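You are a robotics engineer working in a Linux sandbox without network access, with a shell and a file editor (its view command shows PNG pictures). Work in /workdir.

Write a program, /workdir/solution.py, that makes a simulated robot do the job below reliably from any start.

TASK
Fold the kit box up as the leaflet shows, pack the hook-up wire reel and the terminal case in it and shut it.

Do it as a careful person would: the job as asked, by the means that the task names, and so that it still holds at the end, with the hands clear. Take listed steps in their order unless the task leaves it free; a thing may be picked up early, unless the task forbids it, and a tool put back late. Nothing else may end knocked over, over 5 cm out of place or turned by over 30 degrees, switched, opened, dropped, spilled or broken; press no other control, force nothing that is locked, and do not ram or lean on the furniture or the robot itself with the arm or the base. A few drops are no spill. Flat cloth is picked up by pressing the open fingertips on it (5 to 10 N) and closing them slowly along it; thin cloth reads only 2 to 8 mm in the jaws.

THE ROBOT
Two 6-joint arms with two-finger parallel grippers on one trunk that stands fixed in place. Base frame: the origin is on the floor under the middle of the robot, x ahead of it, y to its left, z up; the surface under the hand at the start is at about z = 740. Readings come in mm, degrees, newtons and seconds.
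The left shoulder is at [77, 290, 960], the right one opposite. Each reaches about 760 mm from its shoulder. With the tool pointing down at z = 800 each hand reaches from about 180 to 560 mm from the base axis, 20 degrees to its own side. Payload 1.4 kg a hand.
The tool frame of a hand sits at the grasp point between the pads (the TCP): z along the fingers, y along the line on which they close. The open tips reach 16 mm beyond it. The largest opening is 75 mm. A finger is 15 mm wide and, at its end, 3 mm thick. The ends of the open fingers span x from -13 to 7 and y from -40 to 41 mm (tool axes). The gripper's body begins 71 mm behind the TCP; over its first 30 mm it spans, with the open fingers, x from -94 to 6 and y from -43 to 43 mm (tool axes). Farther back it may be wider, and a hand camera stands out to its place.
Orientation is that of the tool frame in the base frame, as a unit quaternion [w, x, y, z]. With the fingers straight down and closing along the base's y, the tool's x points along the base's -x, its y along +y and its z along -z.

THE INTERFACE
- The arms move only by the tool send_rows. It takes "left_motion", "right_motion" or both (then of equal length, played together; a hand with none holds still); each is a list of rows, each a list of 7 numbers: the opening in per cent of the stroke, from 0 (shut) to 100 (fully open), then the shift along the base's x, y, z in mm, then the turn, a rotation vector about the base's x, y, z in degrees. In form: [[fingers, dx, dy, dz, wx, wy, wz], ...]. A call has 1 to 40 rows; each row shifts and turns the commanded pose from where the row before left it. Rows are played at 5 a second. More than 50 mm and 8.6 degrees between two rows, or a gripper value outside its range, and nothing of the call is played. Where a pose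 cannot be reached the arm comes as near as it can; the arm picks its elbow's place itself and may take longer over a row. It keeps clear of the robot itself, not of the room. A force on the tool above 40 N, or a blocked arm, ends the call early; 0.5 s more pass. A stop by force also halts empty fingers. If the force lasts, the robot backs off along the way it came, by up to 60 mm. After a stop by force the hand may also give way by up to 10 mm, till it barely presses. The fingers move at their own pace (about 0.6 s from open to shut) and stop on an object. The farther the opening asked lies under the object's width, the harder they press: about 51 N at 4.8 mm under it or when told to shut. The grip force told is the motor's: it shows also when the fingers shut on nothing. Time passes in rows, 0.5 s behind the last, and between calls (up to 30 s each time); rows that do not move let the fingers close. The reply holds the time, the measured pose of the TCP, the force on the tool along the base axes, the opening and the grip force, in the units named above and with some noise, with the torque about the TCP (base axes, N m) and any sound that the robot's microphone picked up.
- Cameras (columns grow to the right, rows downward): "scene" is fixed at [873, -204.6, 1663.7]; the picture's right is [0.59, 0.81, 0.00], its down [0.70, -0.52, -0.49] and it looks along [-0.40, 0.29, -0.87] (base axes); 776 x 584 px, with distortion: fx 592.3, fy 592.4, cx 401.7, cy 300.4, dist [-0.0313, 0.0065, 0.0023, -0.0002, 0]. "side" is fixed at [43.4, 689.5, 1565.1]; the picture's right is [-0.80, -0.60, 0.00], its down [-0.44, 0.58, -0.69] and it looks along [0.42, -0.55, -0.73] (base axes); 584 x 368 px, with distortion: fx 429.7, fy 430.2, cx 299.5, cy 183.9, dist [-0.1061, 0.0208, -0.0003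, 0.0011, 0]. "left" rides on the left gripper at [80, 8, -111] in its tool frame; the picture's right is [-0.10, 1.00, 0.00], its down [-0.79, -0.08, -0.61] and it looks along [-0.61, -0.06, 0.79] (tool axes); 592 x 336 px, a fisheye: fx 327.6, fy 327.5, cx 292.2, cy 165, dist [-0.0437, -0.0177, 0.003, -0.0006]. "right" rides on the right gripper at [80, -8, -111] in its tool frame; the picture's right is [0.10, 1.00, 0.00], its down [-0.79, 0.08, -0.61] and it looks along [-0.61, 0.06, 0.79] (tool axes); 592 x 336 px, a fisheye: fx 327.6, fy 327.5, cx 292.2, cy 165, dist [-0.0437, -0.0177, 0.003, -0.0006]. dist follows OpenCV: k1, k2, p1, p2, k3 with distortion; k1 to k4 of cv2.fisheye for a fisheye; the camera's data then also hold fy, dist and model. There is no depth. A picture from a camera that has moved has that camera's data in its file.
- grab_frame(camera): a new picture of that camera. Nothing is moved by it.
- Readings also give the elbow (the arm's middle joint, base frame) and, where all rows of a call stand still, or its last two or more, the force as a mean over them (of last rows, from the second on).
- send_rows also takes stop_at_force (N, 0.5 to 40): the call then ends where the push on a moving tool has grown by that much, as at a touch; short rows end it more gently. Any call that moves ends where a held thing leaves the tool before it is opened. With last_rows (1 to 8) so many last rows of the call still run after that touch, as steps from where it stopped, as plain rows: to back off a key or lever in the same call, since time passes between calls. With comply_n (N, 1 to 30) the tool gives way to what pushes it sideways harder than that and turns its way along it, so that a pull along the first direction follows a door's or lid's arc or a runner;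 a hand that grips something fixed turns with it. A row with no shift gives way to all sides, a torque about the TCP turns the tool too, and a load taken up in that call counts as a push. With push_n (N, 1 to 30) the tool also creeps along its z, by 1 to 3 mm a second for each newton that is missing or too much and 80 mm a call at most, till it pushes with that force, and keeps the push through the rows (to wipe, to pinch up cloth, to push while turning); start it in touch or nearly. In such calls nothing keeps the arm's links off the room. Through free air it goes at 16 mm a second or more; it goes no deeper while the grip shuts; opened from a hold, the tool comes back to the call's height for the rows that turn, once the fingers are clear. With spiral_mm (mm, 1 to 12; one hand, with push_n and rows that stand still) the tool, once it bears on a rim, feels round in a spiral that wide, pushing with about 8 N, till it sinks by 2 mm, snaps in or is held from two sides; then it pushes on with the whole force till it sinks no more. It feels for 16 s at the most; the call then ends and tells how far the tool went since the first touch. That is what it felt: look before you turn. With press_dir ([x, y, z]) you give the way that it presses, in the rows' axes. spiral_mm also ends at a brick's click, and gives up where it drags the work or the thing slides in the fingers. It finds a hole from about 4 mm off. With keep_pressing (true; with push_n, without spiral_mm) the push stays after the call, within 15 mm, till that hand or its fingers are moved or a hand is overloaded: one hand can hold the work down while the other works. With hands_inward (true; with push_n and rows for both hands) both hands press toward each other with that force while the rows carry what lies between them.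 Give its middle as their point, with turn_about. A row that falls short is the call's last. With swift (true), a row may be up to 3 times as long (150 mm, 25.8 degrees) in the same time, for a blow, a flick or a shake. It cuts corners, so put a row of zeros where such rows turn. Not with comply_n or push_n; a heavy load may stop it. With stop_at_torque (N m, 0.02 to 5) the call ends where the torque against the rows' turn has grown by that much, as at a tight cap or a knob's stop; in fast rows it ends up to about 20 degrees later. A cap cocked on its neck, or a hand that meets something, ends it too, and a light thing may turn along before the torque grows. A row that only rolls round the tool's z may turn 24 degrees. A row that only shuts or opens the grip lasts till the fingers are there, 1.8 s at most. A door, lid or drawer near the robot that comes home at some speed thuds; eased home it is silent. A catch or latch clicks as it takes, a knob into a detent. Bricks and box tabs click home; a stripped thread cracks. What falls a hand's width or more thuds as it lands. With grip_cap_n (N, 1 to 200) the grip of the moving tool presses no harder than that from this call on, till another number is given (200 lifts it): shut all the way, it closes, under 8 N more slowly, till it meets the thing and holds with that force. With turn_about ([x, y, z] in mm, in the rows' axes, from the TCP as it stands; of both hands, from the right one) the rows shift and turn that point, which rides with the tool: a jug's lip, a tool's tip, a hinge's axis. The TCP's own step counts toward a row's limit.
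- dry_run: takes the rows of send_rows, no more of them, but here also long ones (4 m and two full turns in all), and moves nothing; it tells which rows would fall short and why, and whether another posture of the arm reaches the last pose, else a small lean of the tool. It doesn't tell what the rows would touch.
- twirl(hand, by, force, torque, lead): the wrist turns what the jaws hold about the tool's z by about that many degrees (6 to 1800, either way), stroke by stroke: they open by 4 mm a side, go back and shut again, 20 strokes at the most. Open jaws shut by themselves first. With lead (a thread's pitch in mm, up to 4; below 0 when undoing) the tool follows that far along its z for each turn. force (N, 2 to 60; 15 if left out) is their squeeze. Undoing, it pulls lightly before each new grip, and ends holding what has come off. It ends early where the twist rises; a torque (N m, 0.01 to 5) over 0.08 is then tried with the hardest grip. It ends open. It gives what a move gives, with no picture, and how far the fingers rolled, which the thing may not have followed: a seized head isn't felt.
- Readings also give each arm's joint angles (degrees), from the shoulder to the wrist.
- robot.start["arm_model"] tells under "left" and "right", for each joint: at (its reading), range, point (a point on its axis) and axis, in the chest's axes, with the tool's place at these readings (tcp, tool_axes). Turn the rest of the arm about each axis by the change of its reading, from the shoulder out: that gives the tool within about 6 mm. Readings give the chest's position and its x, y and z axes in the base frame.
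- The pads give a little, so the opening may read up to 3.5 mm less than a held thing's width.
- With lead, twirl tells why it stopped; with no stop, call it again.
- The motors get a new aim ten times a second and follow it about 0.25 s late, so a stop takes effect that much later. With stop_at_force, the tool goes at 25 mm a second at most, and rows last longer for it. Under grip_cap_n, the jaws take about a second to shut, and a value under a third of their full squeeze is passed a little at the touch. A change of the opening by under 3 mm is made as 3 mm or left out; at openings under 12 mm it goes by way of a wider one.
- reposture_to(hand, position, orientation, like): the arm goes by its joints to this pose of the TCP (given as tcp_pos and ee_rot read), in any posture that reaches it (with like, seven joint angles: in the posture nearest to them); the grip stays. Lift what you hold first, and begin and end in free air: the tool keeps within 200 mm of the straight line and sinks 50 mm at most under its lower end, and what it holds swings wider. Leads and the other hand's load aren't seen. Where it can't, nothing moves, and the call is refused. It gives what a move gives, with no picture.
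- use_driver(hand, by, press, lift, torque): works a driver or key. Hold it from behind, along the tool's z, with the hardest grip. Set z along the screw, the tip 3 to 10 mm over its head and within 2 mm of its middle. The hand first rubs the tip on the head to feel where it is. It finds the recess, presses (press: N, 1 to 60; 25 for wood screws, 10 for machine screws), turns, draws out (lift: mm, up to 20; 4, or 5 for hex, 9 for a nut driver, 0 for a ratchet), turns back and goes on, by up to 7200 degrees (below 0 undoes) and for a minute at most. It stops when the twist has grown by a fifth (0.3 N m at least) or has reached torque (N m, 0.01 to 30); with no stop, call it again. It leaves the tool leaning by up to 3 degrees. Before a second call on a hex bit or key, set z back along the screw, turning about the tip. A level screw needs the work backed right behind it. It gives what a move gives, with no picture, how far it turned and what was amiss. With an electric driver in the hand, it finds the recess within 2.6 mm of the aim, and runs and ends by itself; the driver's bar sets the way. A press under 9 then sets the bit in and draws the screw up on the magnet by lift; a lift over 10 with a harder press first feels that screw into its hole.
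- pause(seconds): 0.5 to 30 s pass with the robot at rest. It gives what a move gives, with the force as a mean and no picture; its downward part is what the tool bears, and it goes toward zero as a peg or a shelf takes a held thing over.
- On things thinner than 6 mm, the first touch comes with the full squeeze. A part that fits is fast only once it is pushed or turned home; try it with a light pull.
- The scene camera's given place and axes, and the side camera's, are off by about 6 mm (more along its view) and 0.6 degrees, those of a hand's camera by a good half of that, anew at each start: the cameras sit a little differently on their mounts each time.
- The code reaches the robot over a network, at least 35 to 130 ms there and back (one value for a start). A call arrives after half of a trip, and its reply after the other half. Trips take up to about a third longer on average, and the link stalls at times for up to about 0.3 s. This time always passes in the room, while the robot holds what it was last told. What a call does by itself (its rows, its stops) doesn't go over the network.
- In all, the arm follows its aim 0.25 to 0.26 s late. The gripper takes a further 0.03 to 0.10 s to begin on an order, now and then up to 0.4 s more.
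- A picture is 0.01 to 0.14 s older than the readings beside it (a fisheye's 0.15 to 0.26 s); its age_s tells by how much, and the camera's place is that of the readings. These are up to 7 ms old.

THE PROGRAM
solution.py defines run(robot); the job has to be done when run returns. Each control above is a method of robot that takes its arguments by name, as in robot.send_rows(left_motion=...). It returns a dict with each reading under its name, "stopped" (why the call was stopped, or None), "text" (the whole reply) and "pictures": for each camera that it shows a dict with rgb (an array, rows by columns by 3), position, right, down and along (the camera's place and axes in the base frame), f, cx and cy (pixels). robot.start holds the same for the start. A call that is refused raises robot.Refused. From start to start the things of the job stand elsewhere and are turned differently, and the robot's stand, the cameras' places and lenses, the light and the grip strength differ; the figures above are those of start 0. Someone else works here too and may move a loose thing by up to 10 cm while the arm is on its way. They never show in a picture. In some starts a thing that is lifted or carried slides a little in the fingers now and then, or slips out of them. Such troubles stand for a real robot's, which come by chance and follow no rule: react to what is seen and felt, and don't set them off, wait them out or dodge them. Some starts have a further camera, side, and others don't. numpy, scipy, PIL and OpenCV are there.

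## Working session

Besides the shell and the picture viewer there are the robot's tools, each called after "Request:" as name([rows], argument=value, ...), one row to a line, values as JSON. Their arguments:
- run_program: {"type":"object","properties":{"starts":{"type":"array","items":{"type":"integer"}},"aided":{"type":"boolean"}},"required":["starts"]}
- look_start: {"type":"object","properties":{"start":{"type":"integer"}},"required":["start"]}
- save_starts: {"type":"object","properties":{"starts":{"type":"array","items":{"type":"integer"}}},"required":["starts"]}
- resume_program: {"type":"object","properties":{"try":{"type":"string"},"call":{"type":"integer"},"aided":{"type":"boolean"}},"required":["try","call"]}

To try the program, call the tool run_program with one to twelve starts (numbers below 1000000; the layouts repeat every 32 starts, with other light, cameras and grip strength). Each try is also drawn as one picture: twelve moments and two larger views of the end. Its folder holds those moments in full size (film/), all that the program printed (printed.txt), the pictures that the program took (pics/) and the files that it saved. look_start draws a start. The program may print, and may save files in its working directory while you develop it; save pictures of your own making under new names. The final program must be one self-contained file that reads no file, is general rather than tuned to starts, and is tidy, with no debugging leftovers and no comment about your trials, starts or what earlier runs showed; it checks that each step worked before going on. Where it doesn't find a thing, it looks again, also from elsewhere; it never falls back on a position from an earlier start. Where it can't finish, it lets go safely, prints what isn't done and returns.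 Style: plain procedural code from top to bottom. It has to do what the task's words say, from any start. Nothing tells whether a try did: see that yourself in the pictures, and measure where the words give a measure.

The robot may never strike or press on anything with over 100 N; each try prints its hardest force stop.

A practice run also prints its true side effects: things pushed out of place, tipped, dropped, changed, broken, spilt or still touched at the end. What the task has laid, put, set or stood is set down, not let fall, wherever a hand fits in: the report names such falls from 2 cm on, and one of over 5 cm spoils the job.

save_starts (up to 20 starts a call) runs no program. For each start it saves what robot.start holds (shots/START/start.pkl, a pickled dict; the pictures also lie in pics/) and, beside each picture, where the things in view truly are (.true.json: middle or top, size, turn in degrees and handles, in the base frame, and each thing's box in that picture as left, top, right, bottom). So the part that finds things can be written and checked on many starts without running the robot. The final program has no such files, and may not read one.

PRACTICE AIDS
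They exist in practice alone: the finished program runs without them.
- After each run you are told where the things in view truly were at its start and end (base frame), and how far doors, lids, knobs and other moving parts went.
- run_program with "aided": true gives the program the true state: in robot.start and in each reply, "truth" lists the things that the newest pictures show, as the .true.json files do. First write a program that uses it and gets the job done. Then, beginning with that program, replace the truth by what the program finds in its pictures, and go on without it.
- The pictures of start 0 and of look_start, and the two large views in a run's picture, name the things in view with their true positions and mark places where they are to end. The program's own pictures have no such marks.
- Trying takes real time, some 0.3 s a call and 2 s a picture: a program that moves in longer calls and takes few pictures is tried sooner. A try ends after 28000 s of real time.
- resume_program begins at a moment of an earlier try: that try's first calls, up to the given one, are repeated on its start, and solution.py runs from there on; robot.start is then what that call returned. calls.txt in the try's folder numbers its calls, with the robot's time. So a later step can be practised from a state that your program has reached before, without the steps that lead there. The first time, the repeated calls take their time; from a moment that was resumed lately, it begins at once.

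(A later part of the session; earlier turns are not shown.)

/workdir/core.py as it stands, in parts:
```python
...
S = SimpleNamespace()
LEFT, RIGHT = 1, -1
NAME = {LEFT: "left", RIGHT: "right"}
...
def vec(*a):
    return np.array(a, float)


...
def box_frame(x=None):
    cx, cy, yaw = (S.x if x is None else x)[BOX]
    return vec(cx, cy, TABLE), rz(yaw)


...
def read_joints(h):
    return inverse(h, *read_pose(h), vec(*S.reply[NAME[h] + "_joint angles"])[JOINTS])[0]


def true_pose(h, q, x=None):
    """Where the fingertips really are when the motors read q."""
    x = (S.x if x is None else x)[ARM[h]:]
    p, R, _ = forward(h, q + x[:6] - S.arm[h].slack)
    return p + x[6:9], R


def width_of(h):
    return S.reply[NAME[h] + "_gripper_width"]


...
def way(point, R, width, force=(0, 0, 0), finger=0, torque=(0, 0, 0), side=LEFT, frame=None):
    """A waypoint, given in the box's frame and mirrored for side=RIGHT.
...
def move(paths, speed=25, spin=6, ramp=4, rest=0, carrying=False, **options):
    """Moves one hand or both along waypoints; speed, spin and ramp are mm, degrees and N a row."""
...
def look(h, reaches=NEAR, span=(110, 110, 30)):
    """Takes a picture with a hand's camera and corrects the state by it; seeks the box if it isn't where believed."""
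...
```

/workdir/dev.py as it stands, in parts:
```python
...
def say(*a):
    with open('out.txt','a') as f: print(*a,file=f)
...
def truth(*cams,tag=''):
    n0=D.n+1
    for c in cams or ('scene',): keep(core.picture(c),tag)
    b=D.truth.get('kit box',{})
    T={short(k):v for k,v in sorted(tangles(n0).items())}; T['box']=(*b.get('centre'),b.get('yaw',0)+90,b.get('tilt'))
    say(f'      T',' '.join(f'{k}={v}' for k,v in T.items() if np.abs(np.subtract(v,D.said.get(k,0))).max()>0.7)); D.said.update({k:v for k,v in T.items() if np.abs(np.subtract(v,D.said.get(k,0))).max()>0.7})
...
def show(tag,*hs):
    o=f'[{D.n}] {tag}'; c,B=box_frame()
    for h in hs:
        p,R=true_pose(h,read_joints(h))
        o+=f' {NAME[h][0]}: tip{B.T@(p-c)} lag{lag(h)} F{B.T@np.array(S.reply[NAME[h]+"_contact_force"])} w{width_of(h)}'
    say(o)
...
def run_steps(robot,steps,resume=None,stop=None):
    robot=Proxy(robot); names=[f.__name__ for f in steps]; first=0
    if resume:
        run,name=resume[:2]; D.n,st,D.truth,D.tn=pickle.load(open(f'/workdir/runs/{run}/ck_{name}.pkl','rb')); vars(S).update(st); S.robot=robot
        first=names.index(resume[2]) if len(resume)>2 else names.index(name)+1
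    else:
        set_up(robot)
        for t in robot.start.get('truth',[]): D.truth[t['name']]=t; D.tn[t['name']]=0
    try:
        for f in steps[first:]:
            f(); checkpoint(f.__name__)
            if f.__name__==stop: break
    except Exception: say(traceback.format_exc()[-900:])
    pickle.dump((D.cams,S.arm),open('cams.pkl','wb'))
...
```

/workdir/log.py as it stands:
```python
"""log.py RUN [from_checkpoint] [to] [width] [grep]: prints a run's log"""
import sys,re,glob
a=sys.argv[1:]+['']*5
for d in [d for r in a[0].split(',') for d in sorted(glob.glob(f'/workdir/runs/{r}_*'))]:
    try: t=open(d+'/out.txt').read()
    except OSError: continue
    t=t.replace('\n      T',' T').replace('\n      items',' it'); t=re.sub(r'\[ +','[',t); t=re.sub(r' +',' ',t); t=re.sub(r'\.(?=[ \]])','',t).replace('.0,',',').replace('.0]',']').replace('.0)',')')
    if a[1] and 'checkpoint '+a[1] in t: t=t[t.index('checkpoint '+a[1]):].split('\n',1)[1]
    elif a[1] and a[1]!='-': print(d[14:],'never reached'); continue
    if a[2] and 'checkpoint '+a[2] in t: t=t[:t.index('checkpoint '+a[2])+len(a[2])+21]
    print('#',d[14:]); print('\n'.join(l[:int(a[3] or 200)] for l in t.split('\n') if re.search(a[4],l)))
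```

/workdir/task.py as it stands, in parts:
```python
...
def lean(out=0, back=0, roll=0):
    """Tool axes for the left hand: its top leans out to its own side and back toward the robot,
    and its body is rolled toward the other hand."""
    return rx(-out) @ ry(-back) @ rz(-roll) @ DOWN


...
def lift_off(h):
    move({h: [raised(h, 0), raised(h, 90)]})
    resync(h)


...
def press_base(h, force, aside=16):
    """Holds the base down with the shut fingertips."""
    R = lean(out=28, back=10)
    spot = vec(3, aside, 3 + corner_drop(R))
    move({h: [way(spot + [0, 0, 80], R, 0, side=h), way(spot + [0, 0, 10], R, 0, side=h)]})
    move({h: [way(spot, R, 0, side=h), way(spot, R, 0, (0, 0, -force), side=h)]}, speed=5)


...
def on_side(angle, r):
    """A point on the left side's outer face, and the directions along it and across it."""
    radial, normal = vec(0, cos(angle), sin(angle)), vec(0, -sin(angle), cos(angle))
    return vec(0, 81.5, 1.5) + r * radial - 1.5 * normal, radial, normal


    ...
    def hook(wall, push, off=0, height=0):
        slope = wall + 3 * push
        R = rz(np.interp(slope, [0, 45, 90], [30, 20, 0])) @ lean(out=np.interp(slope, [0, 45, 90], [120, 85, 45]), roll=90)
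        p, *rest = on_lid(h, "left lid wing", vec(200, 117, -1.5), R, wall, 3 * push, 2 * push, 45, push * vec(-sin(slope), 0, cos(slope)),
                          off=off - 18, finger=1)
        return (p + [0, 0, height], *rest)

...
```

Request:
run_program(starts=[0,1,16,18], aided=true)

```text
start 0: the program ran to its end; ended at 179 s after 106 calls; force stops 0; side effects: kb is still touched; picture: runs/051_start0/film.png
truly, at the start (base frame, mm): kit box middle [400.0, -46.0, 741.0], turned -103.0 degrees; hook-up wire reel middle [387.0, -248.0, 749.0], turned -128.0 degrees; kit box inside top [401.0, -46.0, 743.0], turned -103.0 degrees; terminal case middle [378.0, 189.0, 749.0], turned -97.0 degrees; kit box right front ear middle [287.0, -129.0, 741.0], turned to -0.0 degrees (shut 90.0, open 0.0); kit box left front ear middle [333.0, 77.0, 741.0], turned to -0.0 degrees (shut 90.0, open 0.0); kit box right side middle [377.0, -149.0, 741.0], turned to -0.0 degrees (shut 90.0, open 0.0); kit box front wall middle [311.0, -26.0, 741.0], turned to -0.0 degrees (shut 90.0, open 0.0); kit box wall top middle [284.0, -20.0, 741.0], turned to -0.0 degrees (shut 90.0, open 0.0); kit box inner wall middle [258.0, -14.0, 741.0], turned to 0.0 degrees (shut 90.0, open 0.0); kit box left side middle [423.0, 57.0, 741.0], turned to -0.0 degrees (shut 90.0, open 0.0); kit box right back ear middle [465.0, -169.0, 741.0], turned to 0.0 degrees (shut 90.0, open 0.0); kit box back wall middle [488.0, -66.0, 741.0], turned to -0.0 degrees (shut 90.0, open 0.0); kit box left back ear middle [511.0, 37.0, 741.0], turned to 0.0 degrees (shut 90.0, open 0.0); kit box right lid wing middle [554.0, -178.0, 741.0], turned to 0.0 degrees (shut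 90.0, open 0.0); kit box lid middle [572.0, -84.0, 741.0], turned to -0.0 degrees (shut 90.0, open 0.0)
truly, at the end (base frame, mm): kit box middle [340.0, -13.0, 741.0], turned -94.0 degrees; hook-up wire reel middle [292.0, -277.0, 749.0], turned -133.0 degrees; kit box inside top [342.0, -13.0, 743.0], turned -94.0 degrees; terminal case middle [294.0, 230.0, 749.0], turned -68.0 degrees; kit box left side middle [345.0, 71.0, 766.0], turned to 84.7 degrees (shut 90.0, open 0.0); kit box right side middle [334.0, -118.0, 746.0], turned to 11.1 degrees (shut 90.0, open 0.0); kit box front wall middle [249.0, -7.0, 742.0], turned to 0.0 degrees (shut 90.0, open 0.0); kit box back wall middle [431.0, -18.0, 741.0], turned to 0.1 degrees (shut 90.0, open 0.0); kit box left front ear middle [253.0, 80.0, 765.0], turned to -7.5 degrees (shut 90.0, open 0.0); kit box left back ear middle [435.0, 69.0, 765.0], turned to -7.5 degrees (shut 90.0, open 0.0); kit box right back ear middle [424.0, -123.0, 746.0], turned to 0.3 degrees (shut 90.0, open 0.0); kit box wall top middle [222.0, -5.0, 742.0], turned to -0.0 degrees (shut 90.0, open 0.0); kit box right front ear middle [241.0, -112.0, 746.0], turned to 0.0 degrees (shut 90.0, open 0.0); kit box inner wall middle [195.0, -4.0, 742.0], turned to -0.0 degrees (shut 90.0, open 0.0); kit box lid middle [516.0, -24.0, 742.0], turned to -0.1 degrees (shut 90.0, open 0.0); kit box right lid wing middle [513.0, -118.0, 742.0], turned to 0.0 degrees (shut 90.0, open 0.0)
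truly, parts that move: kit box right front ear turns from 90 (shut) to 0 (open) degrees: -0 at the start, -0 to -0 on the way, 0 at the end; kit box left front ear turns from 90 (shut) to 0 (open) degrees: -0 at the start, -20.5 to 0.1 on the way, -7.5 at the end; kit box right side turns from 90 (shut) to 0 (open) degrees: -0 at the start, -0 to 11.1 on the way, 11.1 at the end; kit box front wall turns from 90 (shut) to 0 (open) degrees: -0 at the start, -0 to 0.1 on the way, 0 at the end; kit box wall top turns from 90 (shut) to 0 (open) degrees: -0 at the start, -0 to -0 on the way, -0 at the end; kit box inner wall turns from 90 (shut) to 0 (open) degrees: 0 at the start, 0 to 0 on the way, -0 at the end; kit box left side turns from 90 (shut) to 0 (open) degrees: -0 at the start, -0 to 143.5 on the way, 84.7 at the end; kit box right back ear turns from 90 (shut) to 0 (open) degrees: 0 at the start, 0 to 0.3 on the way, 0.3 at the end

start 1: the program ran to its end; ended at 154 s after 95 calls; force stops 0; side effects: kb is still touched; picture: runs/051_start1/film.png
truly, at the start (base frame, mm): kit box middle [411.0, -123.0, 741.0], turned -124.0 degrees; hook-up wire reel middle [291.0, -289.0, 749.0], turned -92.0 degrees; kit box inside top [413.0, -124.0, 743.0], turned -124.0 degrees; terminal case middle [315.0, 158.0, 749.0], turned -100.0 degrees; kit box inner wall middle [290.0, -43.0, 741.0], turned to 0.0 degrees (shut 90.0, open 0.0); kit box wall top middle [313.0, -57.0, 741.0], turned to -0.0 degrees (shut 90.0, open 0.0); kit box left front ear middle [392.0, 16.0, 741.0], turned to -0.0 degrees (shut 90.0, open 0.0); kit box front wall middle [335.0, -73.0, 741.0], turned to -0.0 degrees (shut 90.0, open 0.0); kit box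 right side middle [353.0, -211.0, 741.0], turned to -0.0 degrees (shut 90.0, open 0.0); kit box right front ear middle [276.0, -160.0, 741.0], turned to -0.0 degrees (shut 90.0, open 0.0); kit box right back ear middle [428.0, -260.0, 741.0], turned to 0.0 degrees (shut 90.0, open 0.0); kit box left side middle [469.0, -35.0, 741.0], turned to -0.0 degrees (shut 90.0, open 0.0); kit box back wall middle [487.0, -173.0, 741.0], turned to -0.0 degrees (shut 90.0, open 0.0); kit box right lid wing middle [508.0, -301.0, 741.0], turned to 0.0 degrees (shut 90.0, open 0.0); kit box left back ear middle [545.0, -85.0, 741.0], turned to 0.0 degrees (shut 90.0, open 0.0); kit box lid middle [558.0, -220.0, 741.0], turned to -0.0 degrees (shut 90.0, open 0.0)
truly, at the end (base frame, mm): kit box middle [341.0, -32.0, 741.0], turned -94.0 degrees; hook-up wire reel middle [291.0, -353.0, 749.0], turned -109.0 degrees; kit box inside top [343.0, -32.0, 743.0], turned -94.0 degrees; terminal case middle [291.0, 216.0, 749.0], turned -72.0 degrees; kit box left side middle [348.0, 73.0, 746.0], turned to 11.0 degrees (shut 90.0, open 0.0); kit box right side middle [334.0, -137.0, 741.0], turned to 0.1 degrees (shut 90.0, open 0.0); kit box front wall middle [250.0, -26.0, 742.0], turned to 0.0 degrees (shut 90.0, open 0.0); kit box back wall middle [431.0, -38.0, 741.0], turned to 0.1 degrees (shut 90.0, open 0.0); kit box left back ear middle [438.0, 67.0, 746.0], turned to 0.3 degrees (shut 90.0, open 0.0); kit box wall top middle [223.0, -24.0, 742.0], turned to -0.0 degrees (shut 90.0, open 0.0); kit box right back ear middle [424.0, -143.0, 742.0], turned to 0.3 degrees (shut 90.0, open 0.0); kit box left front ear middle [256.0, 79.0, 746.0], turned to 0.2 degrees (shut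 90.0, open 0.0); kit box right front ear middle [242.0, -131.0, 742.0], turned to 0.1 degrees (shut 90.0, open 0.0); kit box inner wall middle [196.0, -22.0, 742.0], turned to -0.0 degrees (shut 90.0, open 0.0); kit box lid middle [517.0, -44.0, 742.0], turned to -0.1 degrees (shut 90.0, open 0.0); kit box left lid wing middle [526.0, 51.0, 742.0], turned to 0.0 degrees (shut 90.0, open 0.0)
truly, parts that move: kit box inner wall turns from 90 (shut) to 0 (open) degrees: 0 at the start, 0 to 0 on the way, -0 at the end; kit box wall top turns from 90 (shut) to 0 (open) degrees: -0 at the start, -0 to -0 on the way, -0 at the end; kit box left front ear turns from 90 (shut) to 0 (open) degrees: -0 at the start, -0 to 0.2 on the way, 0.2 at the end; kit box front wall turns from 90 (shut) to 0 (open) degrees: -0 at the start, -0 to 0.1 on the way, 0 at the end; kit box right side turns from 90 (shut) to 0 (open) degrees: -0 at the start, -0 to 0.1 on the way, 0.1 at the end; kit box right front ear turns from 90 (shut) to 0 (open) degrees: -0 at the start, -0 to 0.1 on the way, 0.1 at the end; kit box right back ear turns from 90 (shut) to 0 (open) degrees: 0 at the start, 0 to 0.3 on the way, 0.3 at the end; kit box left side turns from 90 (shut) to 0 (open) degrees: -0 at the start, -0 to 11 on the way, 11 at the end

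start 16: the program ran to its end; ended at 181 s after 102 calls; force stops 0; side effects: kb is still touched; picture: runs/051_start16/film.png
truly, at the start (base frame, mm): kit box middle [353.0, 162.0, 741.0], turned -99.0 degrees; hook-up wire reel middle [313.0, -76.0, 749.0], turned -58.0 degrees; kit box inside top [355.0, 162.0, 743.0], turned -99.0 degrees; terminal case middle [327.0, 367.0, 749.0], turned -81.0 degrees; kit box left front ear middle [277.0, 281.0, 741.0], turned to -0.0 degrees (shut 90.0, open 0.0); kit box left side middle [369.0, 267.0, 741.0], turned to -0.0 degrees (shut 90.0, open 0.0); kit box front wall middle [263.0, 176.0, 741.0], turned to -0.0 degrees (shut 90.0, open 0.0); kit box wall top middle [236.0, 180.0, 741.0], turned to -0.0 degrees (shut 90.0, open 0.0); kit box inner wall middle [209.0, 184.0, 741.0], turned to 0.0 degrees (shut 90.0, open 0.0); kit box left back ear middle [458.0, 253.0, 741.0], turned to 0.0 degrees (shut 90.0, open 0.0); kit box back wall middle [443.0, 149.0, 741.0], turned to -0.0 degrees (shut 90.0, open 0.0); kit box right front ear middle [246.0, 72.0, 741.0], turned to -0.0 degrees (shut 90.0, open 0.0); orange workshop t-shirt middle [559.0, -388.0, 776.0], its own corners (two of the hem, then the upper outer ends) [[564.0, -308.0, 742.0], [582.0, -384.0, 741.0], [461.0, -405.0, 741.0], [632.0, -328.0, 743.0]], the middle of its top edge [507.0, -479.0, 742.0], 17% lying open; kit box right side middle [337.0, 58.0, 741.0], turned to -0.0 degrees (shut 90.0, open 0.0); kit box left lid wing middle [544.0, 229.0, 741.0], turned to 0.0 degrees (shut 90.0, open 0.0); kit box right back ear middle [426.0, 44.0, 741.0], turned to 0.0 degrees (shut 90.0, open 0.0)
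truly, at the end (base frame, mm): kit box middle [351.0, 3.0, 741.0], turned -91.0 degrees; hook-up wire reel middle [303.0, -244.0, 749.0], turned -83.0 degrees; kit box inside top [353.0, 3.0, 743.0], turned -91.0 degrees; terminal case middle [327.0, 367.0, 749.0], turned -81.0 degrees; kit box left side middle [352.0, 87.0, 766.0], turned to 84.8 degrees (shut 90.0, open 0.0); kit box right side middle [349.0, -102.0, 744.0], turned to 6.8 degrees (shut 90.0, open 0.0); kit box front wall middle [260.0, 5.0, 742.0], turned to 0.0 degrees (shut 90.0, open 0.0); kit box back wall middle [442.0, 2.0, 741.0], turned to 0.1 degrees (shut 90.0, open 0.0); kit box left front ear middle [260.0, 93.0, 765.0], turned to -7.7 degrees (shut 90.0, open 0.0); kit box left back ear middle [442.0, 89.0, 765.0], turned to -7.7 degrees (shut 90.0, open 0.0); kit box right back ear middle [439.0, -103.0, 744.0], turned to 0.1 degrees (shut 90.0, open 0.0); kit box wall top middle [233.0, 6.0, 742.0], turned to 0.0 degrees (shut 90.0, open 0.0); kit box right front ear middle [256.0, -100.0, 744.0], turned to 0.2 degrees (shut 90.0, open 0.0); kit box inner wall middle [206.0, 6.0, 742.0], turned to 0.0 degrees (shut 90.0, open 0.0); kit box lid middle [527.0, 0.0, 742.0], turned to -0.0 degrees (shut 90.0, open 0.0); kit box right lid wing middle [528.0, -95.0, 742.0], turned to 0.0 degrees (shut 90.0, open 0.0)
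truly, parts that move: kit box left front ear turns from 90 (shut) to 0 (open) degrees: -0 at the start, -20.7 to -0 on the way, -7.7 at the end; kit box left side turns from 90 (shut) to 0 (open) degrees: -0 at the start, -0 to 143.6 on the way, 84.8 at the end; kit box front wall turns from 90 (shut) to 0 (open) degrees: -0 at the start, -0 to -0 on the way, 0 at the end; kit box wall top turns from 90 (shut) to 0 (open) degrees: -0 at the start, -0 to -0 on the way, 0 at the end; kit box inner wall turns from 90 (shut) to 0 (open) degrees: 0 at the start, 0 to 0 on the way, 0 at the end; kit box left back ear turns from 90 (shut) to 0 (open) degrees: 0 at the start, -20.6 to 0.2 on the way, -7.7 at the end; kit box back wall turns from 90 (shut) to 0 (open) degrees: -0 at the start, -0 to 0.1 on the way, 0.1 at the end; kit box right front ear turns from 90 (shut) to 0 (open) degrees: -0 at the start, -0 to 0.3 on the way, 0.2 at the end

start 18: the program ran to its end; ended at 427 s after 218 calls; force stops 1, the hardest at 40 N; side effects: kb is still touched; kb inner is still touched; picture: runs/051_start18/film.png
truly, at the start (base frame, mm): kit box middle [414.0, -38.0, 741.0], turned -103.0 degrees; hook-up wire reel middle [304.0, -292.0, 749.0], turned -126.0 degrees; kit box inside top [416.0, -38.0, 743.0], turned -103.0 degrees; terminal case middle [326.0, 179.0, 749.0], turned -86.0 degrees; kit box right side middle [391.0, -141.0, 741.0], turned to -0.0 degrees (shut 90.0, open 0.0); kit box right front ear middle [301.0, -121.0, 741.0], turned to -0.0 degrees (shut 90.0, open 0.0); yellow plug middle [377.0, 584.0, 746.0], turned -90.0 degrees; kit box right back ear middle [479.0, -161.0, 741.0], turned to 0.0 degrees (shut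 90.0, open 0.0); yellow plug middle [377.0, 632.0, 746.0], turned -90.0 degrees; yellow patch lead middle [270.0, 608.0, 742.0]; kit box front wall middle [325.0, -18.0, 741.0], turned to -0.0 degrees (shut 90.0, open 0.0); kit box wall top middle [299.0, -12.0, 741.0], turned to -0.0 degrees (shut 90.0, open 0.0); kit box inner wall middle [272.0, -6.0, 741.0], turned to 0.0 degrees (shut 90.0, open 0.0); kit box back wall middle [502.0, -58.0, 741.0], turned to -0.0 degrees (shut 90.0, open 0.0); black plug middle [307.0, 696.0, 746.0], turned -90.0 degrees; kit box right lid wing middle [568.0, -170.0, 741.0], turned to 0.0 degrees (shut 90.0, open 0.0)
truly, at the end (base frame, mm): kit box middle [442.0, -73.0, 741.0], turned -91.0 degrees; hook-up wire reel middle [289.0, -319.0, 749.0], turned -133.0 degrees; kit box inside top [444.0, -73.0, 743.0], turned -91.0 degrees; terminal case middle [326.0, 179.0, 749.0], turned -86.0 degrees; kit box wall top middle [374.0, -72.0, 790.0], turned to 81.2 degrees (shut 90.0, open 0.0); kit box left front ear middle [379.0, -19.0, 767.0], turned to 89.1 degrees (shut 90.0, open 0.0); kit box inner wall middle [401.0, -73.0, 794.0], turned to 7.9 degrees (shut 90.0, open 0.0); kit box right side middle [441.0, -156.0, 766.0], turned to 87.7 degrees (shut 90.0, open 0.0); kit box front wall middle [373.0, -72.0, 766.0], turned to 84.4 degrees (shut 90.0, open 0.0); kit box right front ear middle [378.0, -126.0, 767.0], turned to 89.1 degrees (shut 90.0, open 0.0); kit box right back ear middle [507.0, -130.0, 767.0], turned to 85.7 degrees (shut 90.0, open 0.0); kit box left side middle [444.0, 9.0, 766.0], turned to 87.7 degrees (shut 90.0, open 0.0); kit box back wall middle [533.0, -75.0, 741.0], turned to 0.0 degrees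 (shut 90.0, open 0.0); kit box left back ear middle [509.0, -19.0, 767.0], turned to 84.4 degrees (shut 90.0, open 0.0); kit box lid middle [619.0, -76.0, 742.0], turned to -0.0 degrees (shut 90.0, open 0.0); kit box right lid wing middle [620.0, -171.0, 742.0], turned to 0.0 degrees (shut 90.0, open 0.0)
truly, parts that move: kit box right side turns from 90 (shut) to 0 (open) degrees: -0 at the start, -0 to 144.8 on the way, 87.7 at the end; kit box right front ear turns from 90 (shut) to 0 (open) degrees: -0 at the start, -24.2 to 138.6 on the way, 89.1 at the end; kit box right back ear turns from 90 (shut) to 0 (open) degrees: 0 at the start, -24.2 to 146.1 on the way, 85.7 at the end; kit box front wall turns from 90 (shut) to 0 (open) degrees: -0 at the start, -0 to 92 on the way, 84.4 at the end; kit box wall top turns from 90 (shut) to 0 (open) degrees: -0 at the start, -0 to 81.3 on the way, 81.2 at the end; kit box inner wall turns from 90 (shut) to 0 (open) degrees: 0 at the start, 0 to 12.9 on the way, 7.9 at the end; kit box back wall turns from 90 (shut) to 0 (open) degrees: -0 at the start, -0.8 to 0.1 on the way, 0 at the end; kit box right lid wing turns from 90 (shut) to 0 (open) degrees: 0 at the start, 0 to 0 on the way, 0 at the end
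```

```bash
cd /workdir && ls runs | tail -4 && python3 log.py 051,052,053,054 - fold_sides 170 | head -150
```

```text
051_start0
051_start1
051_start16
051_start18
# 051_start0
 items [([387, -248, 749], -38, 0), ([378, 189, 749], -7, 0)] it [([387, -248, 749], -38, 0), ([378, 189, 749], -7, 0)] it [([387, -248, 749], -38, 0), ([378, 189, 749], 
[7] look l 384/445 off0.00 box [399.8 -38.6 -11.8] err [-0.2 7.4 1.2] 
[8] look r 402/429 off0.00 box [417.9 -46.1 -13.5] err [17.9 -0.1 -0.5] 
== checkpoint find_blank call 8 t=4.2 cpu=6
[10] look l 224/245 off0.00 box [409.2 -43.2 -13.9] err [9.2 2.8 -0.9] 
[12] look l 291/356 off0.00 box [406.7 -43.2 -12.5] err [6.7 2.8 0.5] 
[14] look l 235/256 off0.00 box [406 -44 -12.6] err [6 2 0.4] 
[16] look l 284/341 off0.00 box [405.8 -44.1 -12.4] err [5.8 1.9 0.6] 
[18] look r 227/248 off0.00 box [409 -42.5 -11.9] err [9 3.5 1.1] 
[20] look r 222/246 off0.00 box [408 -43.8 -12 ] err [8 2.2 1 ] 
[22] look r 212/251 off0.00 box [408 -44.2 -12.1] err [8 1.8 0.9] 
[24] look r 280/321 off0.00 box [407.6 -44.8 -12.3] err [7.6 1.2 0.7] 
== checkpoint survey call 25 t=35.8 cpu=7
[25] hook-up wire reel [390.4 -253.3 0 ]
[25] terminal case [381.1 191.6 -7.3]
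== checkpoint find_items call 25 t=35.8 cpu=19
[25] clutter 94 bench [345 -15 0] [448 -15 0]
== checkpoint map_clutter call 25 t=35.8 cpu=19 it [([387, -248, 749], -38, 0), ([378, 189, 749], -7, 0)]
[27] hook-up wire reel [394.2 -251.8 -28.1] it [([387, -248, 749], -38, 0), ([378, 189, 749], -7, 0)]
[29] hook-up wire reel [392.4 -251.3 -28 ] it [([292, -277, 749], -43, 0), ([378, 189, 749], -7, 0)]
[41] terminal case [384.4 194 -7.3] it [([292, -277, 749], -43, 0), ([378, 189, 749], -7, 0)]
[43] terminal case [384.9 194.4 -7.3]
== checkpoint clear_items call 53 t=88.5 cpu=21
[57] look l 222/316 off0.00 box [382.9 -31.2 -9.6] err [7.9 1.8 0.4] 
[58] look r 285/346 off0.00 box [382.6 -31.7 -9.7] err [7.6 1.3 0.3] 
[62] look l 175/264 off0.00 box [358.6 -18.9 -6.4] err [7.6 1.1 -0.4] 
[63] look r 242/297 off0.00 box [359.2 -18.9 -6.4] err [8.2 1.1 -0.4] 
[67] look l 201/257 off0.00 box [347.5 -11.9 -3.4] err [7.5 1.1 0.6] 
[68] look r 206/252 off0.00 box [347.6 -11.9 -3.4] err [7.6 1.1 0.6] 
== checkpoint centre_blank call 68 t=111.7 cpu=22
[73] look l 218/321 off0.00 box [346.3 -11.3 -3.4] err [6.3 1.7 0.6] 
[74] prised l: tip[-3 104.2 27.1] lag[-3 1.5 -2.1] F[-1.5 11.8 1.6] w40.9 T ls=28.9 box=(340, -13, 741, -4, 0)
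[78] look l 236/334 off0.04 box [346 -10.9 -3.4] err [6 2.1 0.6] ls=10~1/10.6
[80] swing 70 force 4.0 trail 0.8 l: tip[-0.1 81.7 46.5] lag[-0.1 0.9 0.3] F[0.8 3.3 -1.8] w34.4
[80] over l: tip[-0.1 81.7 46.5] lag[-0.1 0.9 0.3] F[0.8 3.3 -1.8] w34.4 T ls=68.8
[83] look l 186/316 off0.00 box [345.6 -11 -3.5] err [5.6 2 0.5] ls=32~0/32.9
[85] swing 100 force 5.1 trail -2.7 l: tip[-1.3 59 39.6] lag[-1.3 -2.5 -1 ] F[-1.8 3.6 0.9] w34.4
[86] swing 125 force 4.8 trail -4.1 l: tip[-1.3 45.6 33 ] lag[-1.3 -2.9 -2.9] F[-1.2 4.4 1.7] w34.1
[87] swing 142 force 4.4 trail 1.9 l: tip[-1.1 43 31 ] lag[-1.1 1.6 1.2] F[-1.3 4.5 5.1] w34.1
[89] over l: tip[-1.4 41.6 28.9] lag[-1.4 0.2 -0.8] F[-0.8 7.2 8.2] w34.1 T lbe=-20.5 lfe=-20.5 ls=143.5
[93] look l 291/414 off0.00 box [346.8 -9.8 -3.5] err [6.8 3.2 0.5] ls=88~0/84.7 lfe=0~0/-7.5 lbe=0~0/-7.5
[99] look r 162/311 off0.00 box [345.6 -10.7 -3.4] err [5.6 2.3 0.6] ls=88~0/84.7 lfe=0~0/-7.5 lbe=0~0/-7.5
[100] prised r: tip[16 -46.8 45.8] lag[16 56 16.7] F[-0.1 0.3 -0.7] w40.3 T lbe=-7.5 lfe=-7.5 ls=84.7 rs=9.4
[104] look r 165/324 off0.00 box [345.5 -10.9 -3.3] err [5.5 2.1 0.7] ls=88~0/84.7 rs=10~1/9.4 lfe=0~0/-7.5 lbe=0~0/-7.5
[106] swing 70 force 4.0 trail -18.3 r: tip[5.2 -65.7 58.3] lag[5.2 15.2 11.7] F[-0.3 -0.1 -1.4] w34.4
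Traceback (most recent call last):
 File "/workdir/dev.py", line 60, in run_steps
 f(); checkpoint(f.__name__)
 ~^^
 File "/workdir/task.py", line 312, in fold_sides
 fold_side(h)
 ~~~~~~~~~^^^
 File "/workdir/task.py", line 303, in fold_side
 bend_side(h, 70)
 ~~~~~~~~~^^^^^^^
 File "/workdir/task.py", line 282, in bend_side
 raise Setback("the finger has lost the side")
core.Setback: the finger has lost the side


# 051_start1
 items [([291, -289, 749], -2, 0), ([315, 158, 749], -10, 0)] it [([291, -289, 749], -2, 0), ([315, 158, 749], -10, 0)] it [([291, -289, 749], -2, 0), ([315, 158, 749], -
[7] look l 308/445 off0.00 box [429.7 -113.7 -29.7] err [18.7 9.3 4.3] 
[8] look r 321/439 off0.00 box [426.1 -116.1 -30.5] err [15.1 6.9 3.5] 
== checkpoint find_blank call 8 t=4.6 cpu=6
[10] look l 243/274 off0.00 box [420.4 -123 -34.6] err [9.4 -0 -0.6] 
[12] look l 374/442 off0.00 box [419.2 -121.1 -33.9] err [8.2 1.9 0.1] 
[14] look l 253/256 off0.00 box [419.1 -121.3 -33.9] err [8.1 1.7 0.1] 
[16] look l 312/397 off0.00 box [419.4 -121.2 -33.7] err [8.4 1.8 0.3] 
[18] look r 230/270 off0.00 box [421.1 -120.7 -33.5] err [10.1 2.3 0.5] 
[20] look r 117/193 off0.00 box [420.4 -118.5 -33.4] err [9.4 4.5 0.6] 
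[22] look r 238/282 off0.00 box [420.7 -118.5 -33.3] err [9.7 4.5 0.7] 
[24] look r 174/199 off0.00 box [420.6 -118.6 -33.3] err [9.6 4.4 0.7] 
== checkpoint survey call 25 t=36.5 cpu=7
[25] hook-up wire reel [299.3 -289.3 0 ]
[25] terminal case [321.1 165.3 -11.3]
== checkpoint find_items call 25 t=36.5 cpu=20
[25] clutter 129 bench [345 -30 0] [448 -70 0]
== checkpoint map_clutter call 25 t=36.5 cpu=20 it [([291, -289, 749], -2, 0), ([315, 158, 749], -10, 0)]
[27] hook-up wire reel [300.9 -290 -35 ] it [([291, -289, 749], -2, 0), ([315, 158, 749], -10, 0)]
[29] hook-up wire reel [300 -290 -35] it [([291, -353, 749], -19, 0), ([315, 158, 749], -10, 0)]
[41] terminal case [323.1 165.6 -10 ] it [([291, -353, 749], -19, 0), ([315, 158, 749], -10, 0)]
[43] terminal case [323.1 165.1 -10 ]
== checkpoint clear_items call 53 t=89.3 cpu=21
[57] look l 265/295 off0.00 box [407.5 -103.1 -30.8] err [9.5 3.9 0.2] 
[58] look r 304/381 off0.00 box [407 -103.2 -30.9] err [9 3.8 0.1] 
[62] look l 221/259 off0.00 box [389.1 -82 -25.4] err [8.1 3 -0.4] 
[63] look r 296/363 off0.00 box [390.1 -81.9 -25.3] err [9.1 3.1 -0.3] 
[67] look l 196/256 off0.00 box [377.3 -62.5 -19.7] err [8.3 2.5 0.3] 
[68] look r 282/344 off0.00 box [378.2 -62.2 -19.7] err [9.2 2.8 0.3] 
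[72] look l 180/258 off0.00 box [365.9 -42.8 -12.6] err [9.9 4.2 0.4] 
[73] look r 260/312 off0.00 box [365.6 -43.1 -12.8] err [9.6 3.9 0.2] 
[77] look l 206/257 off0.00 box [351.6 -27.4 -4.4] err [9.6 4.6 0.6] 
[78] look r 187/258 off0.00 box [351.6 -27.6 -4.5] err [9.6 4.4 0.5] 
[82] look l 210/252 off0.00 box [350.6 -27.7 -3.6] err [9.6 4.3 0.4] 
[83] look r 210/253 off0.00 box [350.5 -28.2 -3.7] err [9.5 3.8 0.3] 
== checkpoint centre_blank call 83 t=133.6 cpu=23
[88] look l 222/322 off0.00 box [349.2 -27.8 -3.7] err [8.2 4.2 0.3] 
[89] prised l: tip[6.4 55 39.7] lag[6.4 -47.7 10.6] F[0.1 -0.1 -1.1] w39.9 T ls=9.5 box=(341, -32, 741, -4, 0)
[93] look l 234/334 off0.00 box [349 -27.6 -3.8] err [8 4.4 0.2] ls=10~1/9.5
[95] swing 70 force 4.0 trail -20.5 l: tip[7.3 63.8 59.4] lag[7.3 -17.1 12.9] F[-0.6 1 -0.5] w33.9
Traceback (most recent call last):
 File "/workdir/dev.py", line 60, in run_steps
 f(); checkpoint(f.__name__)
 ~^^
 File "/workdir/task.py", line 312, in fold_sides
 fold_side(h)
 ~~~~~~~~~^^^
 File "/workdir/task.py", line 303, in fold_side
 bend_side(h, 70)
 ~~~~~~~~~^^^^^^^
 File "/workdir/task.py", line 282, in bend_side
 raise Setback("the finger has lost the side")
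core.Setback: the finger has lost the side


# 051_start16
 items [([313, -76, 749], 32, 0), ([327, 367, 749], 9, 0)] it [([313, -76, 749], 32, 0), ([327, 367, 749], 9, 0)] it [([313, -76, 749], 32, 0), ([327, 367, 749], 9, 0)] i
[7] look l 325/366 off0.00 box [361.7 164.7 -8.5] err [8.7 2.7 0.5] 
[8] look r 319/445 off0.00 box [350.4 155.9 -10.3] err [-2.6 -6.1 -1.3] 
== checkpoint find_blank call 8 t=3.8 cpu=6
[10] look l 218/241 off0.00 box [360.3 159.2 -11 ] err [7.3 -2.8 -2 ] 
[12] look l 134/134 off0.00 box [354.7 159.1 -9.7] err [1.7 -2.9 -0.7] 
[14] look l 189/226 off0.00 box [352.2 158.8 -9.2] err [-0.8 -3.2 -0.2] 
[16] look l 123/144 off0.00 box [351.5 158.6 -9.1] err [-1.5 -3.4 -0.1] 
[18] look r 241/265 off0.00 box [352 158.4 -9 ] err [-1 -3.6 -0 ] 
[20] look r 336/445 off0.00 box [350.8 158.8 -9.1] err [-2.2 -3.2 -0.1] 
[22] look r 195/213 off0.00 box [350.3 158.6 -9.1] err [-2.7 -3.4 -0.1] 
[24] look r 307/393 off0.00 box [350.3 158.8 -9.1] err [-2.7 -3.2 -0.1] 
== checkpoint survey call 25 t=37.3 cpu=7
[25] hook-up wire reel [303.8 -86.2 0 ]
[25] terminal case [323.8 369.8 8.7]
== checkpoint find_items call 25 t=37.3 cpu=19
[25] clutter 152 bench [345 0 0] [448 0 0]
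== checkpoint map_clutter call 25 t=37.3 cpu=19 it [([313, -76, 749], 32, 0), ([327, 367, 749], 9, 0)]
[27] hook-up wire reel [308.9 -78 0 ] it [([313, -76, 749], 32, 0), ([327, 367, 749], 9, 0)]
[29] hook-up wire reel [307.6 -78 0 ]
== checkpoint clear_items call 39 t=71.5 cpu=20
[43] look l 210/243 off0.00 box [348.8 127.6 -8.3] err [-3.2 -0.4 -0.3] 
[44] look r 206/247 off0.00 box [348 126.5 -8.2] err [-4 -1.5 -0.2] 
[48] look l 210/244 off0.00 box [346.3 88.4 -7 ] err [-4.7 -1.6 -0 ] 
[49] look r 206/249 off0.00 box [346.5 87.3 -7 ] err [-4.5 -2.7 0 ] 
[53] look l 212/246 off0.00 box [345.4 48.2 -5.1] err [-5.6 -1.8 -0.1] 
[54] look r 207/248 off0.00 box [345.8 47 -5.1] err [-5.2 -3 -0.1] 
[58] look l 211/246 off0.00 box [344.8 9.2 -2.4] err [-6.2 -2.8 -0.4] 
[59] look r 208/247 off0.00 box [345.3 7.7 -2.5] err [-5.7 -4.3 -0.5] 
[63] look l 213/249 off0.00 box [345.3 2.1 -1.1] err [-5.7 -3.9 -0.1] 
[64] look r 206/246 off0.00 box [345.6 1.2 -1.1] err [-5.4 -4.8 -0.1] 
== checkpoint centre_blank call 64 t=109.3 cpu=21
```

```bash
cd /workdir && sed -i 's/except Exception: say(traceback.format_exc()\[-900:\])/except Exception as e: say("FAILED",repr(e),[f"{f.name}:{f.lineno}" for f in traceback.extract_tb(e.__traceback__)][1:])/' dev.py && sed -i "s#glob.glob(f'/workdir/runs/{r}_\*')#glob.glob(f'/workdir/runs/{r}' if '_' in r else f'/workdir/runs/{r}_*')#" log.py && python3 log.py 051_start16 centre_blank '' 150 'prised|swing 70'; python3 log.py 051_start18 centre_blank '' 200 '^\[|^=' | grep -v -e swing -e over
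```

```text
# 051_start16
[70] prised l: tip[-3.2 100.3 29.3] lag[-3.2 -2.5 0.1] F[-1.1 10.7 0.8] w40.9 T ls=32.2 box=(351, 3, 741, -1, 0)
[76] swing 70 force 4.3 trail 0.0 l: tip[-1.2 80.6 45.6] lag[-1.2 0.7 1.9] F[-1.3 3.4 -1.2] w34.3
[96] prised r: tip[17.3 -42.7 47.6] lag[17.3 60 18.4] F[0 -1 0.4] w40.2 T lbe=-7.7 lfe=-7.7 ls=84.8 rs=7.0 box=(351, 4, 741, -1, 0)
[102] swing 70 force 3.8 trail -20.3 r: tip[5.1 -64.8 61.5] lag[5.1 17 12.7] F[0.5 0 -1.7] w34.3
# 051_start18
[84] look l 203/316 off0.00 box [345.1 -47.8 -3.6] err [9.1 4.2 0.4] 
[85] prised l: tip[-4.2 106 22 ] lag[-4.2 3.2 -7.1] F[-0.1 11.5 -0.8] w41.0 T ls=23.0 box=(336, -52, 741, -4, 0)
[89] look l 226/333 off0.00 box [344.9 -47.6 -3.6] err [8.9 4.4 0.4] ls=8~1/8.0
[94] look l 178/314 off0.00 box [344.5 -47.5 -3.7] err [8.5 4.5 0.3] ls=31~0/31.8
[104] look l 276/414 off0.00 box [345.9 -46.3 -3.7] err [9.9 5.7 0.3] ls=89~0/85.8 lfe=0~0/-10.5 lbe=0~0/-10.5
[110] look r 157/304 off0.01 box [344.2 -47.2 -3.8] err [8.2 4.8 0.2] ls=89~0/85.8 lfe=0~0/-10.5 lbe=0~0/-10.5
[111] prised r: tip[9.9 -61.2 37.7] lag[9.9 41.5 8.6] F[-0.5 1 -0.5] w40.0 T lbe=-10.4 lfe=-10.4 ls=85.8 rs=7.8
[115] look r 155/318 off0.01 box [344.1 -47.4 -3.7] err [8.1 4.6 0.3] ls=89~0/85.8 rs=8~1/7.8 lfe=0~0/-10.4 lbe=0~0/-10.4
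[120] look r 117/315 off0.00 box [343.8 -47.3 -3.6] err [7.8 4.7 0.4] ls=89~0/85.8 rs=31~0/31.5 lfe=0~0/-10.4 lbe=0~0/-10.4
[130] look r 221/414 off0.00 box [344.6 -47.6 -3.4] err [8.6 4.4 0.6] ls=89~0/85.8 rs=87~1/85.5 lfe=0~0/-10.4 rfe=0~0/-10.1 lbe=0~0/-10.4 rbe=0~0/-10.0
== checkpoint fold_sides call 131 t=219.8 cpu=24
[137] held r: tip[29.7 -43.4 20 ] lag[-8.8 -1.8 -2 ] F[2.5 0.3 0 ] w0.0 T rbe=145.8 rfe=-10.1 rs=85.7
[144] look r 235/410 off0.00 box [344.7 -48.1 -3.5] err [8.7 3.9 0.5] ls=89~0/85.7 rs=88~0/85.8 lfe=0~0/-10.4 rfe=0~0/-10.0 lbe=0~0/-10.4 rbe=85~1/85.8
[151] held l: tip[30.8 44.1 18.4] lag[-7.7 2.5 -3.6] F[2.6 -2.1 0.2] w0.0 T lbe=143.8 ls=83.0 rbe=85.8
[158] look l 261/405 off0.00 box [345 -46.7 -3.6] err [9 5.3 0.4] ls=89~0/86.1 rs=88~0/85.8 lfe=0~0/-10.4 rfe=0~0/-10.0 lbe=84~1/84.6 rbe=84~0/85.8
== checkpoint back_ears call 159 t=293.2 cpu=25
[162] look r 118/247 off0.00 box [344.3 -47.1 -3.8] err [8.3 4.9 0.2] ls=89~0/86.1 rs=87~0/85.8 lfe=0~0/-10.4 rfe=0~0/-10.0 lbe=83~1/84.6 rbe=84~0/85.8
[167] look r 117/225 off0.00 box [428.1 -67.7 -0.7] err [10.1 6.3 0.3] ls=89~0/86.0 rs=87~0/85.9 lfe=0~0/-10.4 rfe=0~0/-10.0 lbe=83~1/84.5 rbe=84~0/85.7
== checkpoint shift_out call 167 t=308.1 cpu=25
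[173] held r: tip[-30.6 -42.8 30.9] lag[4.4 2.9 1.9] F[-1 -1.3 0.1] w0.0 T lbe=84.5 ls=86.0 rfe=138.6 rs=89.8 box=(418, -74, 741, -1, 0)
[180] look r 247/394 off0.00 box [426.3 -70.6 0.6] err [8.3 3.4 1.6] ls=89~0/86.0 rs=88~0/86.1 lfe=0~0/-10.3 rfe=87~1/81.3 lbe=83~1/84.5 rbe=84~0/85.7
[187] held l: tip[-29.5 43.7 29.8] lag[5.5 -2 0.8] F[-2.2 0.3 1.3] w0.0 T lfe=140.7 ls=88.9 rfe=81.3 rs=86.1
[194] look l 255/373 off0.00 box [427.6 -67.9 -0.6] err [9.6 6.1 0.4] ls=89~0/86.4 rs=87~0/86.1 lfe=84~6/82.7 rfe=87~1/81.3 lbe=83~0/84.5 rbe=84~0/85.7
== checkpoint front_ears call 195 t=383.1 cpu=26
[198] look r 86/217 off0.00 box [426 -68.9 -0.5] err [8 5.1 0.5] ls=89~0/86.4 rs=87~0/86.1 lfe=84~6/82.7 rfe=87~1/81.3 lbe=83~0/84.5 rbe=84~0/85.7
[200] pinched r: tip[-45.1 -80.7 13.1] lag[-3.1 1.4 -0.9] F[-0.4 -0.3 3 ] w2.2 T lfe=82.7 ls=86.4 rs=87.3 box=(418, -73, 741, -1, 0)
[202] tipped r: tip[-57 -80.2 27.3] lag[1 1.9 -0.5] F[1.8 0.3 8.3] w2.2 T bw=-0.8 fw=45.3 ls=85.3 rfe=83.8 box=(399, -73, 789, -1, 45)
[207] look r 156/302 off0.00 box [452.9 -64.4 -1.8] err [10.9 8.6 -0.8] ls=89~0/85.3 rs=87~0/86.2 lfe=86~1/82.0 rfe=87~1/80.8 lbe=82~0/84.4 rbe=84~0/85.7 fw=17~4/19.8
== checkpoint tip_tray call 207 t=404.3 cpu=27
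[212] (88, 8, 8, 2.7, 26) l: tip[-76.7 22.7 79 ] lag[0.3 0.7 -2.3] F[-3.6 0.5 0.5] w25.6 T bw=0.1 fw=90.6 iw=7.1 lfe=90.8 ls=83.1 rfe=90.9 rs=82.3 wt=9.3 box=(442, -73, 741, -1, 0)
[214] (90, 35, 12, 4.2) l: tip[-68.2 22.6 67.7] lag[1.1 0.6 -2.5] F[-1.7 0.4 3.6] w51.8 T fw=92.0 iw=12.9 lfe=106.0 rfe=103.8 wt=38.4
[216] (90, 75, 12, 4.2) l: tip[-66.9 21.9 67.2] lag[-10.2 -0.1 18.3] F[-10 5.9 18.6] w51.5 T fw=91.1 iw=9.9 lfe=96.4 rfe=96.2 wt=44.0
[218] !! ['stopped in row 4 (left hand): the force on the tool passed its limit at 40 N (the readings are from after the stop); the commanded pose is now the measured one']
```

```bash
cd /workdir && cat crop.py; ls runs/051_start18 runs/051_start18/film; ls runs/051_start18/pics | tail -8
```

```text
"""python3 crop.py run cam x0 y0 w h scale cols idx... : montage of a run's pictures by their order"""
import sys,glob,cv2,numpy as np
run,cam=sys.argv[1:3]; x0,y0,w,h=map(int,sys.argv[3:7]); s=float(sys.argv[7]); cols=int(sys.argv[8])
fs=sorted(glob.glob(f'/workdir/runs/{run}*/pics/*_{cam}.png'),key=lambda f:int(f.split('/')[-1].split('_')[0]))
ims=[]
for i in sys.argv[9:]:
    f=fs[int(i)]; im=cv2.resize(cv2.imread(f)[y0:y0+h,x0:x0+w],None,fx=s,fy=s,interpolation=cv2.INTER_CUBIC); cv2.putText(im,f.split('/')[-1],(4,16),0,.5,(0,255,255),1); ims.append(im)
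while len(ims)%cols: ims.append(ims[0]*0)
cv2.imwrite('/workdir/v.png',np.vstack([np.hstack(ims[i:i+cols]) for i in range(0,len(ims),cols)])); print(len(fs))
runs/051_start18:
calls.txt
cams.pkl
ck_back_ears.pkl
ck_centre_blank.pkl
ck_clear_items.pkl
ck_find_blank.pkl
ck_find_items.pkl
ck_fold_sides.pkl
ck_front_ears.pkl
ck_map_clutter.pkl
ck_shift_out.pkl
ck_survey.pkl
ck_tip_tray.pkl
film
film.png
out.txt
pics
printed.txt
solution.py

runs/051_start18/film:
00_0s.png
01_28s.png
02_78s.png
03_104s.png
04_131s.png
05_163s.png
06_194s.png
07_256s.png
08_314s.png
09_369s.png
10_423s.png
11_427s.png
240_right.json
240_right.png
247_scene.json
247_scene.png
249_scene.json
249_scene.png
251_scene.json
251_scene.png
```

View /workdir/runs/051_start18/film.png

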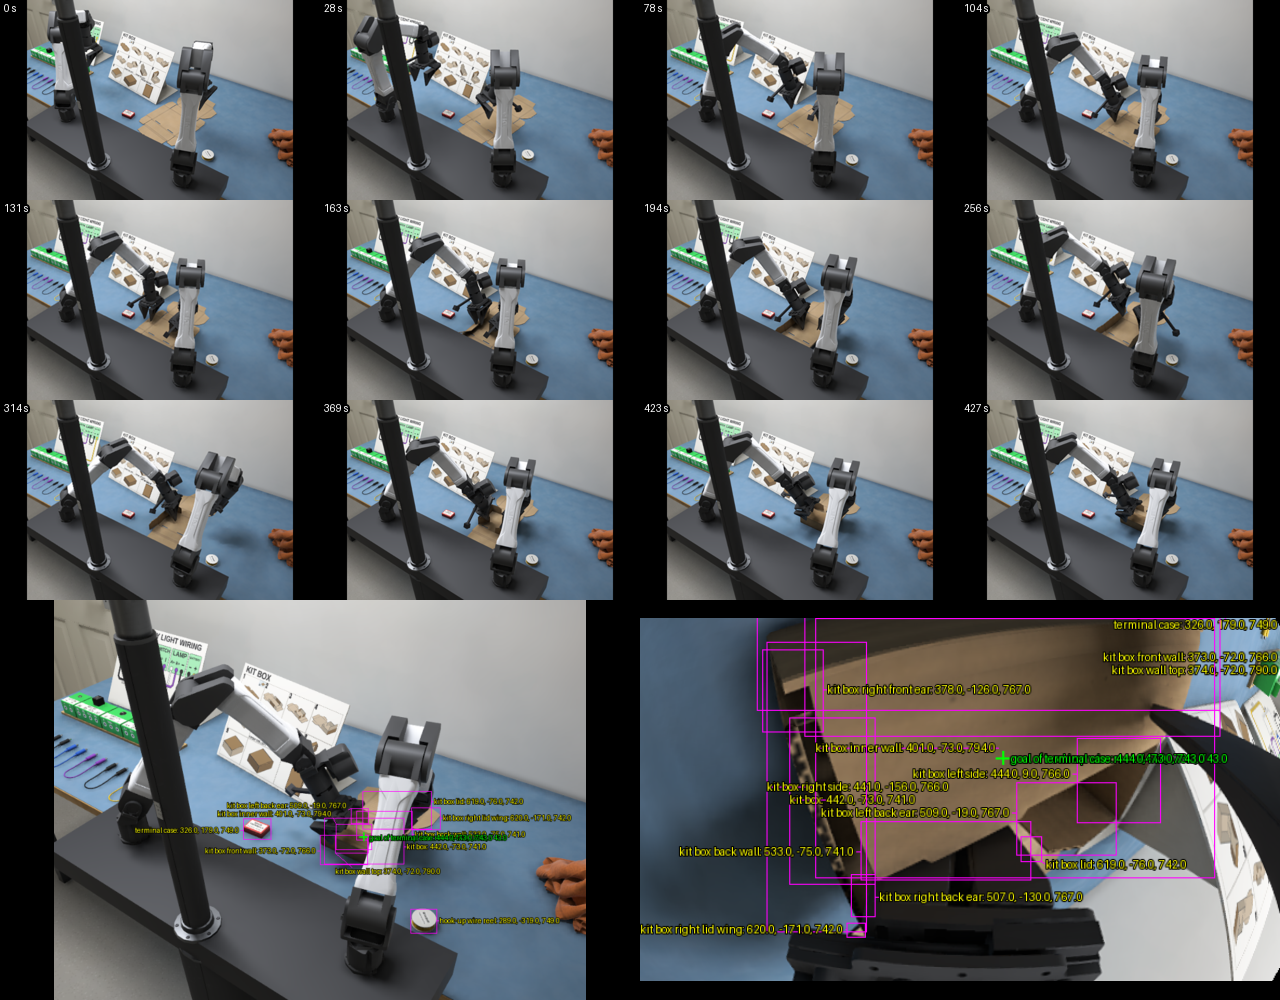

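```bash
cd /workdir && cat > exp.py <<'E'
import task
from task import *
from dev import show, truth, say, keep, D, use_truth
def zs(h,tag):
    p,R=true_pose(h,read_joints(h)); tip=p+R@vec(0,h*width_of(h)/2,0); o,B=box_frame()
    say(tag,NAME[h],'outer tip',B.T@(tip-o),'F',S.reply[NAME[h]+'_contact_force'])
def touches():
  for h in (RIGHT,LEFT):
    R = lean(out=8)
    def pad(angle, push=0, lift=0, gap=0, height=0):
        point, radial, normal = on_side(angle, 48 + gap)
        return way(point + [0, 0, height], R, 40, lift * normal - push * radial, 1, side=h)
    move({h: [way(vec(0, 130, 110), lean(out=8), 40, side=h)]})
    press_base(-h, 18); show('press',-h)
    move({h: [pad(0, gap=8, height=70), pad(0, gap=8, height=14)]}, rest=1)
    task.look(h)
    for d in (0,2.5,5,8):
        move({h: [pad(0, 0, -d, gap=8)]},speed=5,rest=1); zs(h,f'down{d}')
    for a in ((0, 1, -2.5), (0, 11.5, -2), (7, 11.5, 2), (14, 11.5, 4), (21, 11.5, 6), (27, 11.5, 6)):
        move({h:[pad(*a)]},speed=5,rest=1); zs(h,str(a)); truth(NAME[h])
    move({h: [pad(15, 3.8), pad(12, gap=12)]}, speed=5)
    move({h: [pad(12, gap=12, height=60)]}, rest=1); lift_off(-h)
E
cat > solution.py <<'E'
import sys; sys.path.insert(0,'/workdir')
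from dev import *
import task, exp
hook(task)
def run(robot):
    run_steps(robot,[exp.touches],resume=('051_start0','centre_blank','touches'))
E
```

```text
(no output)
```

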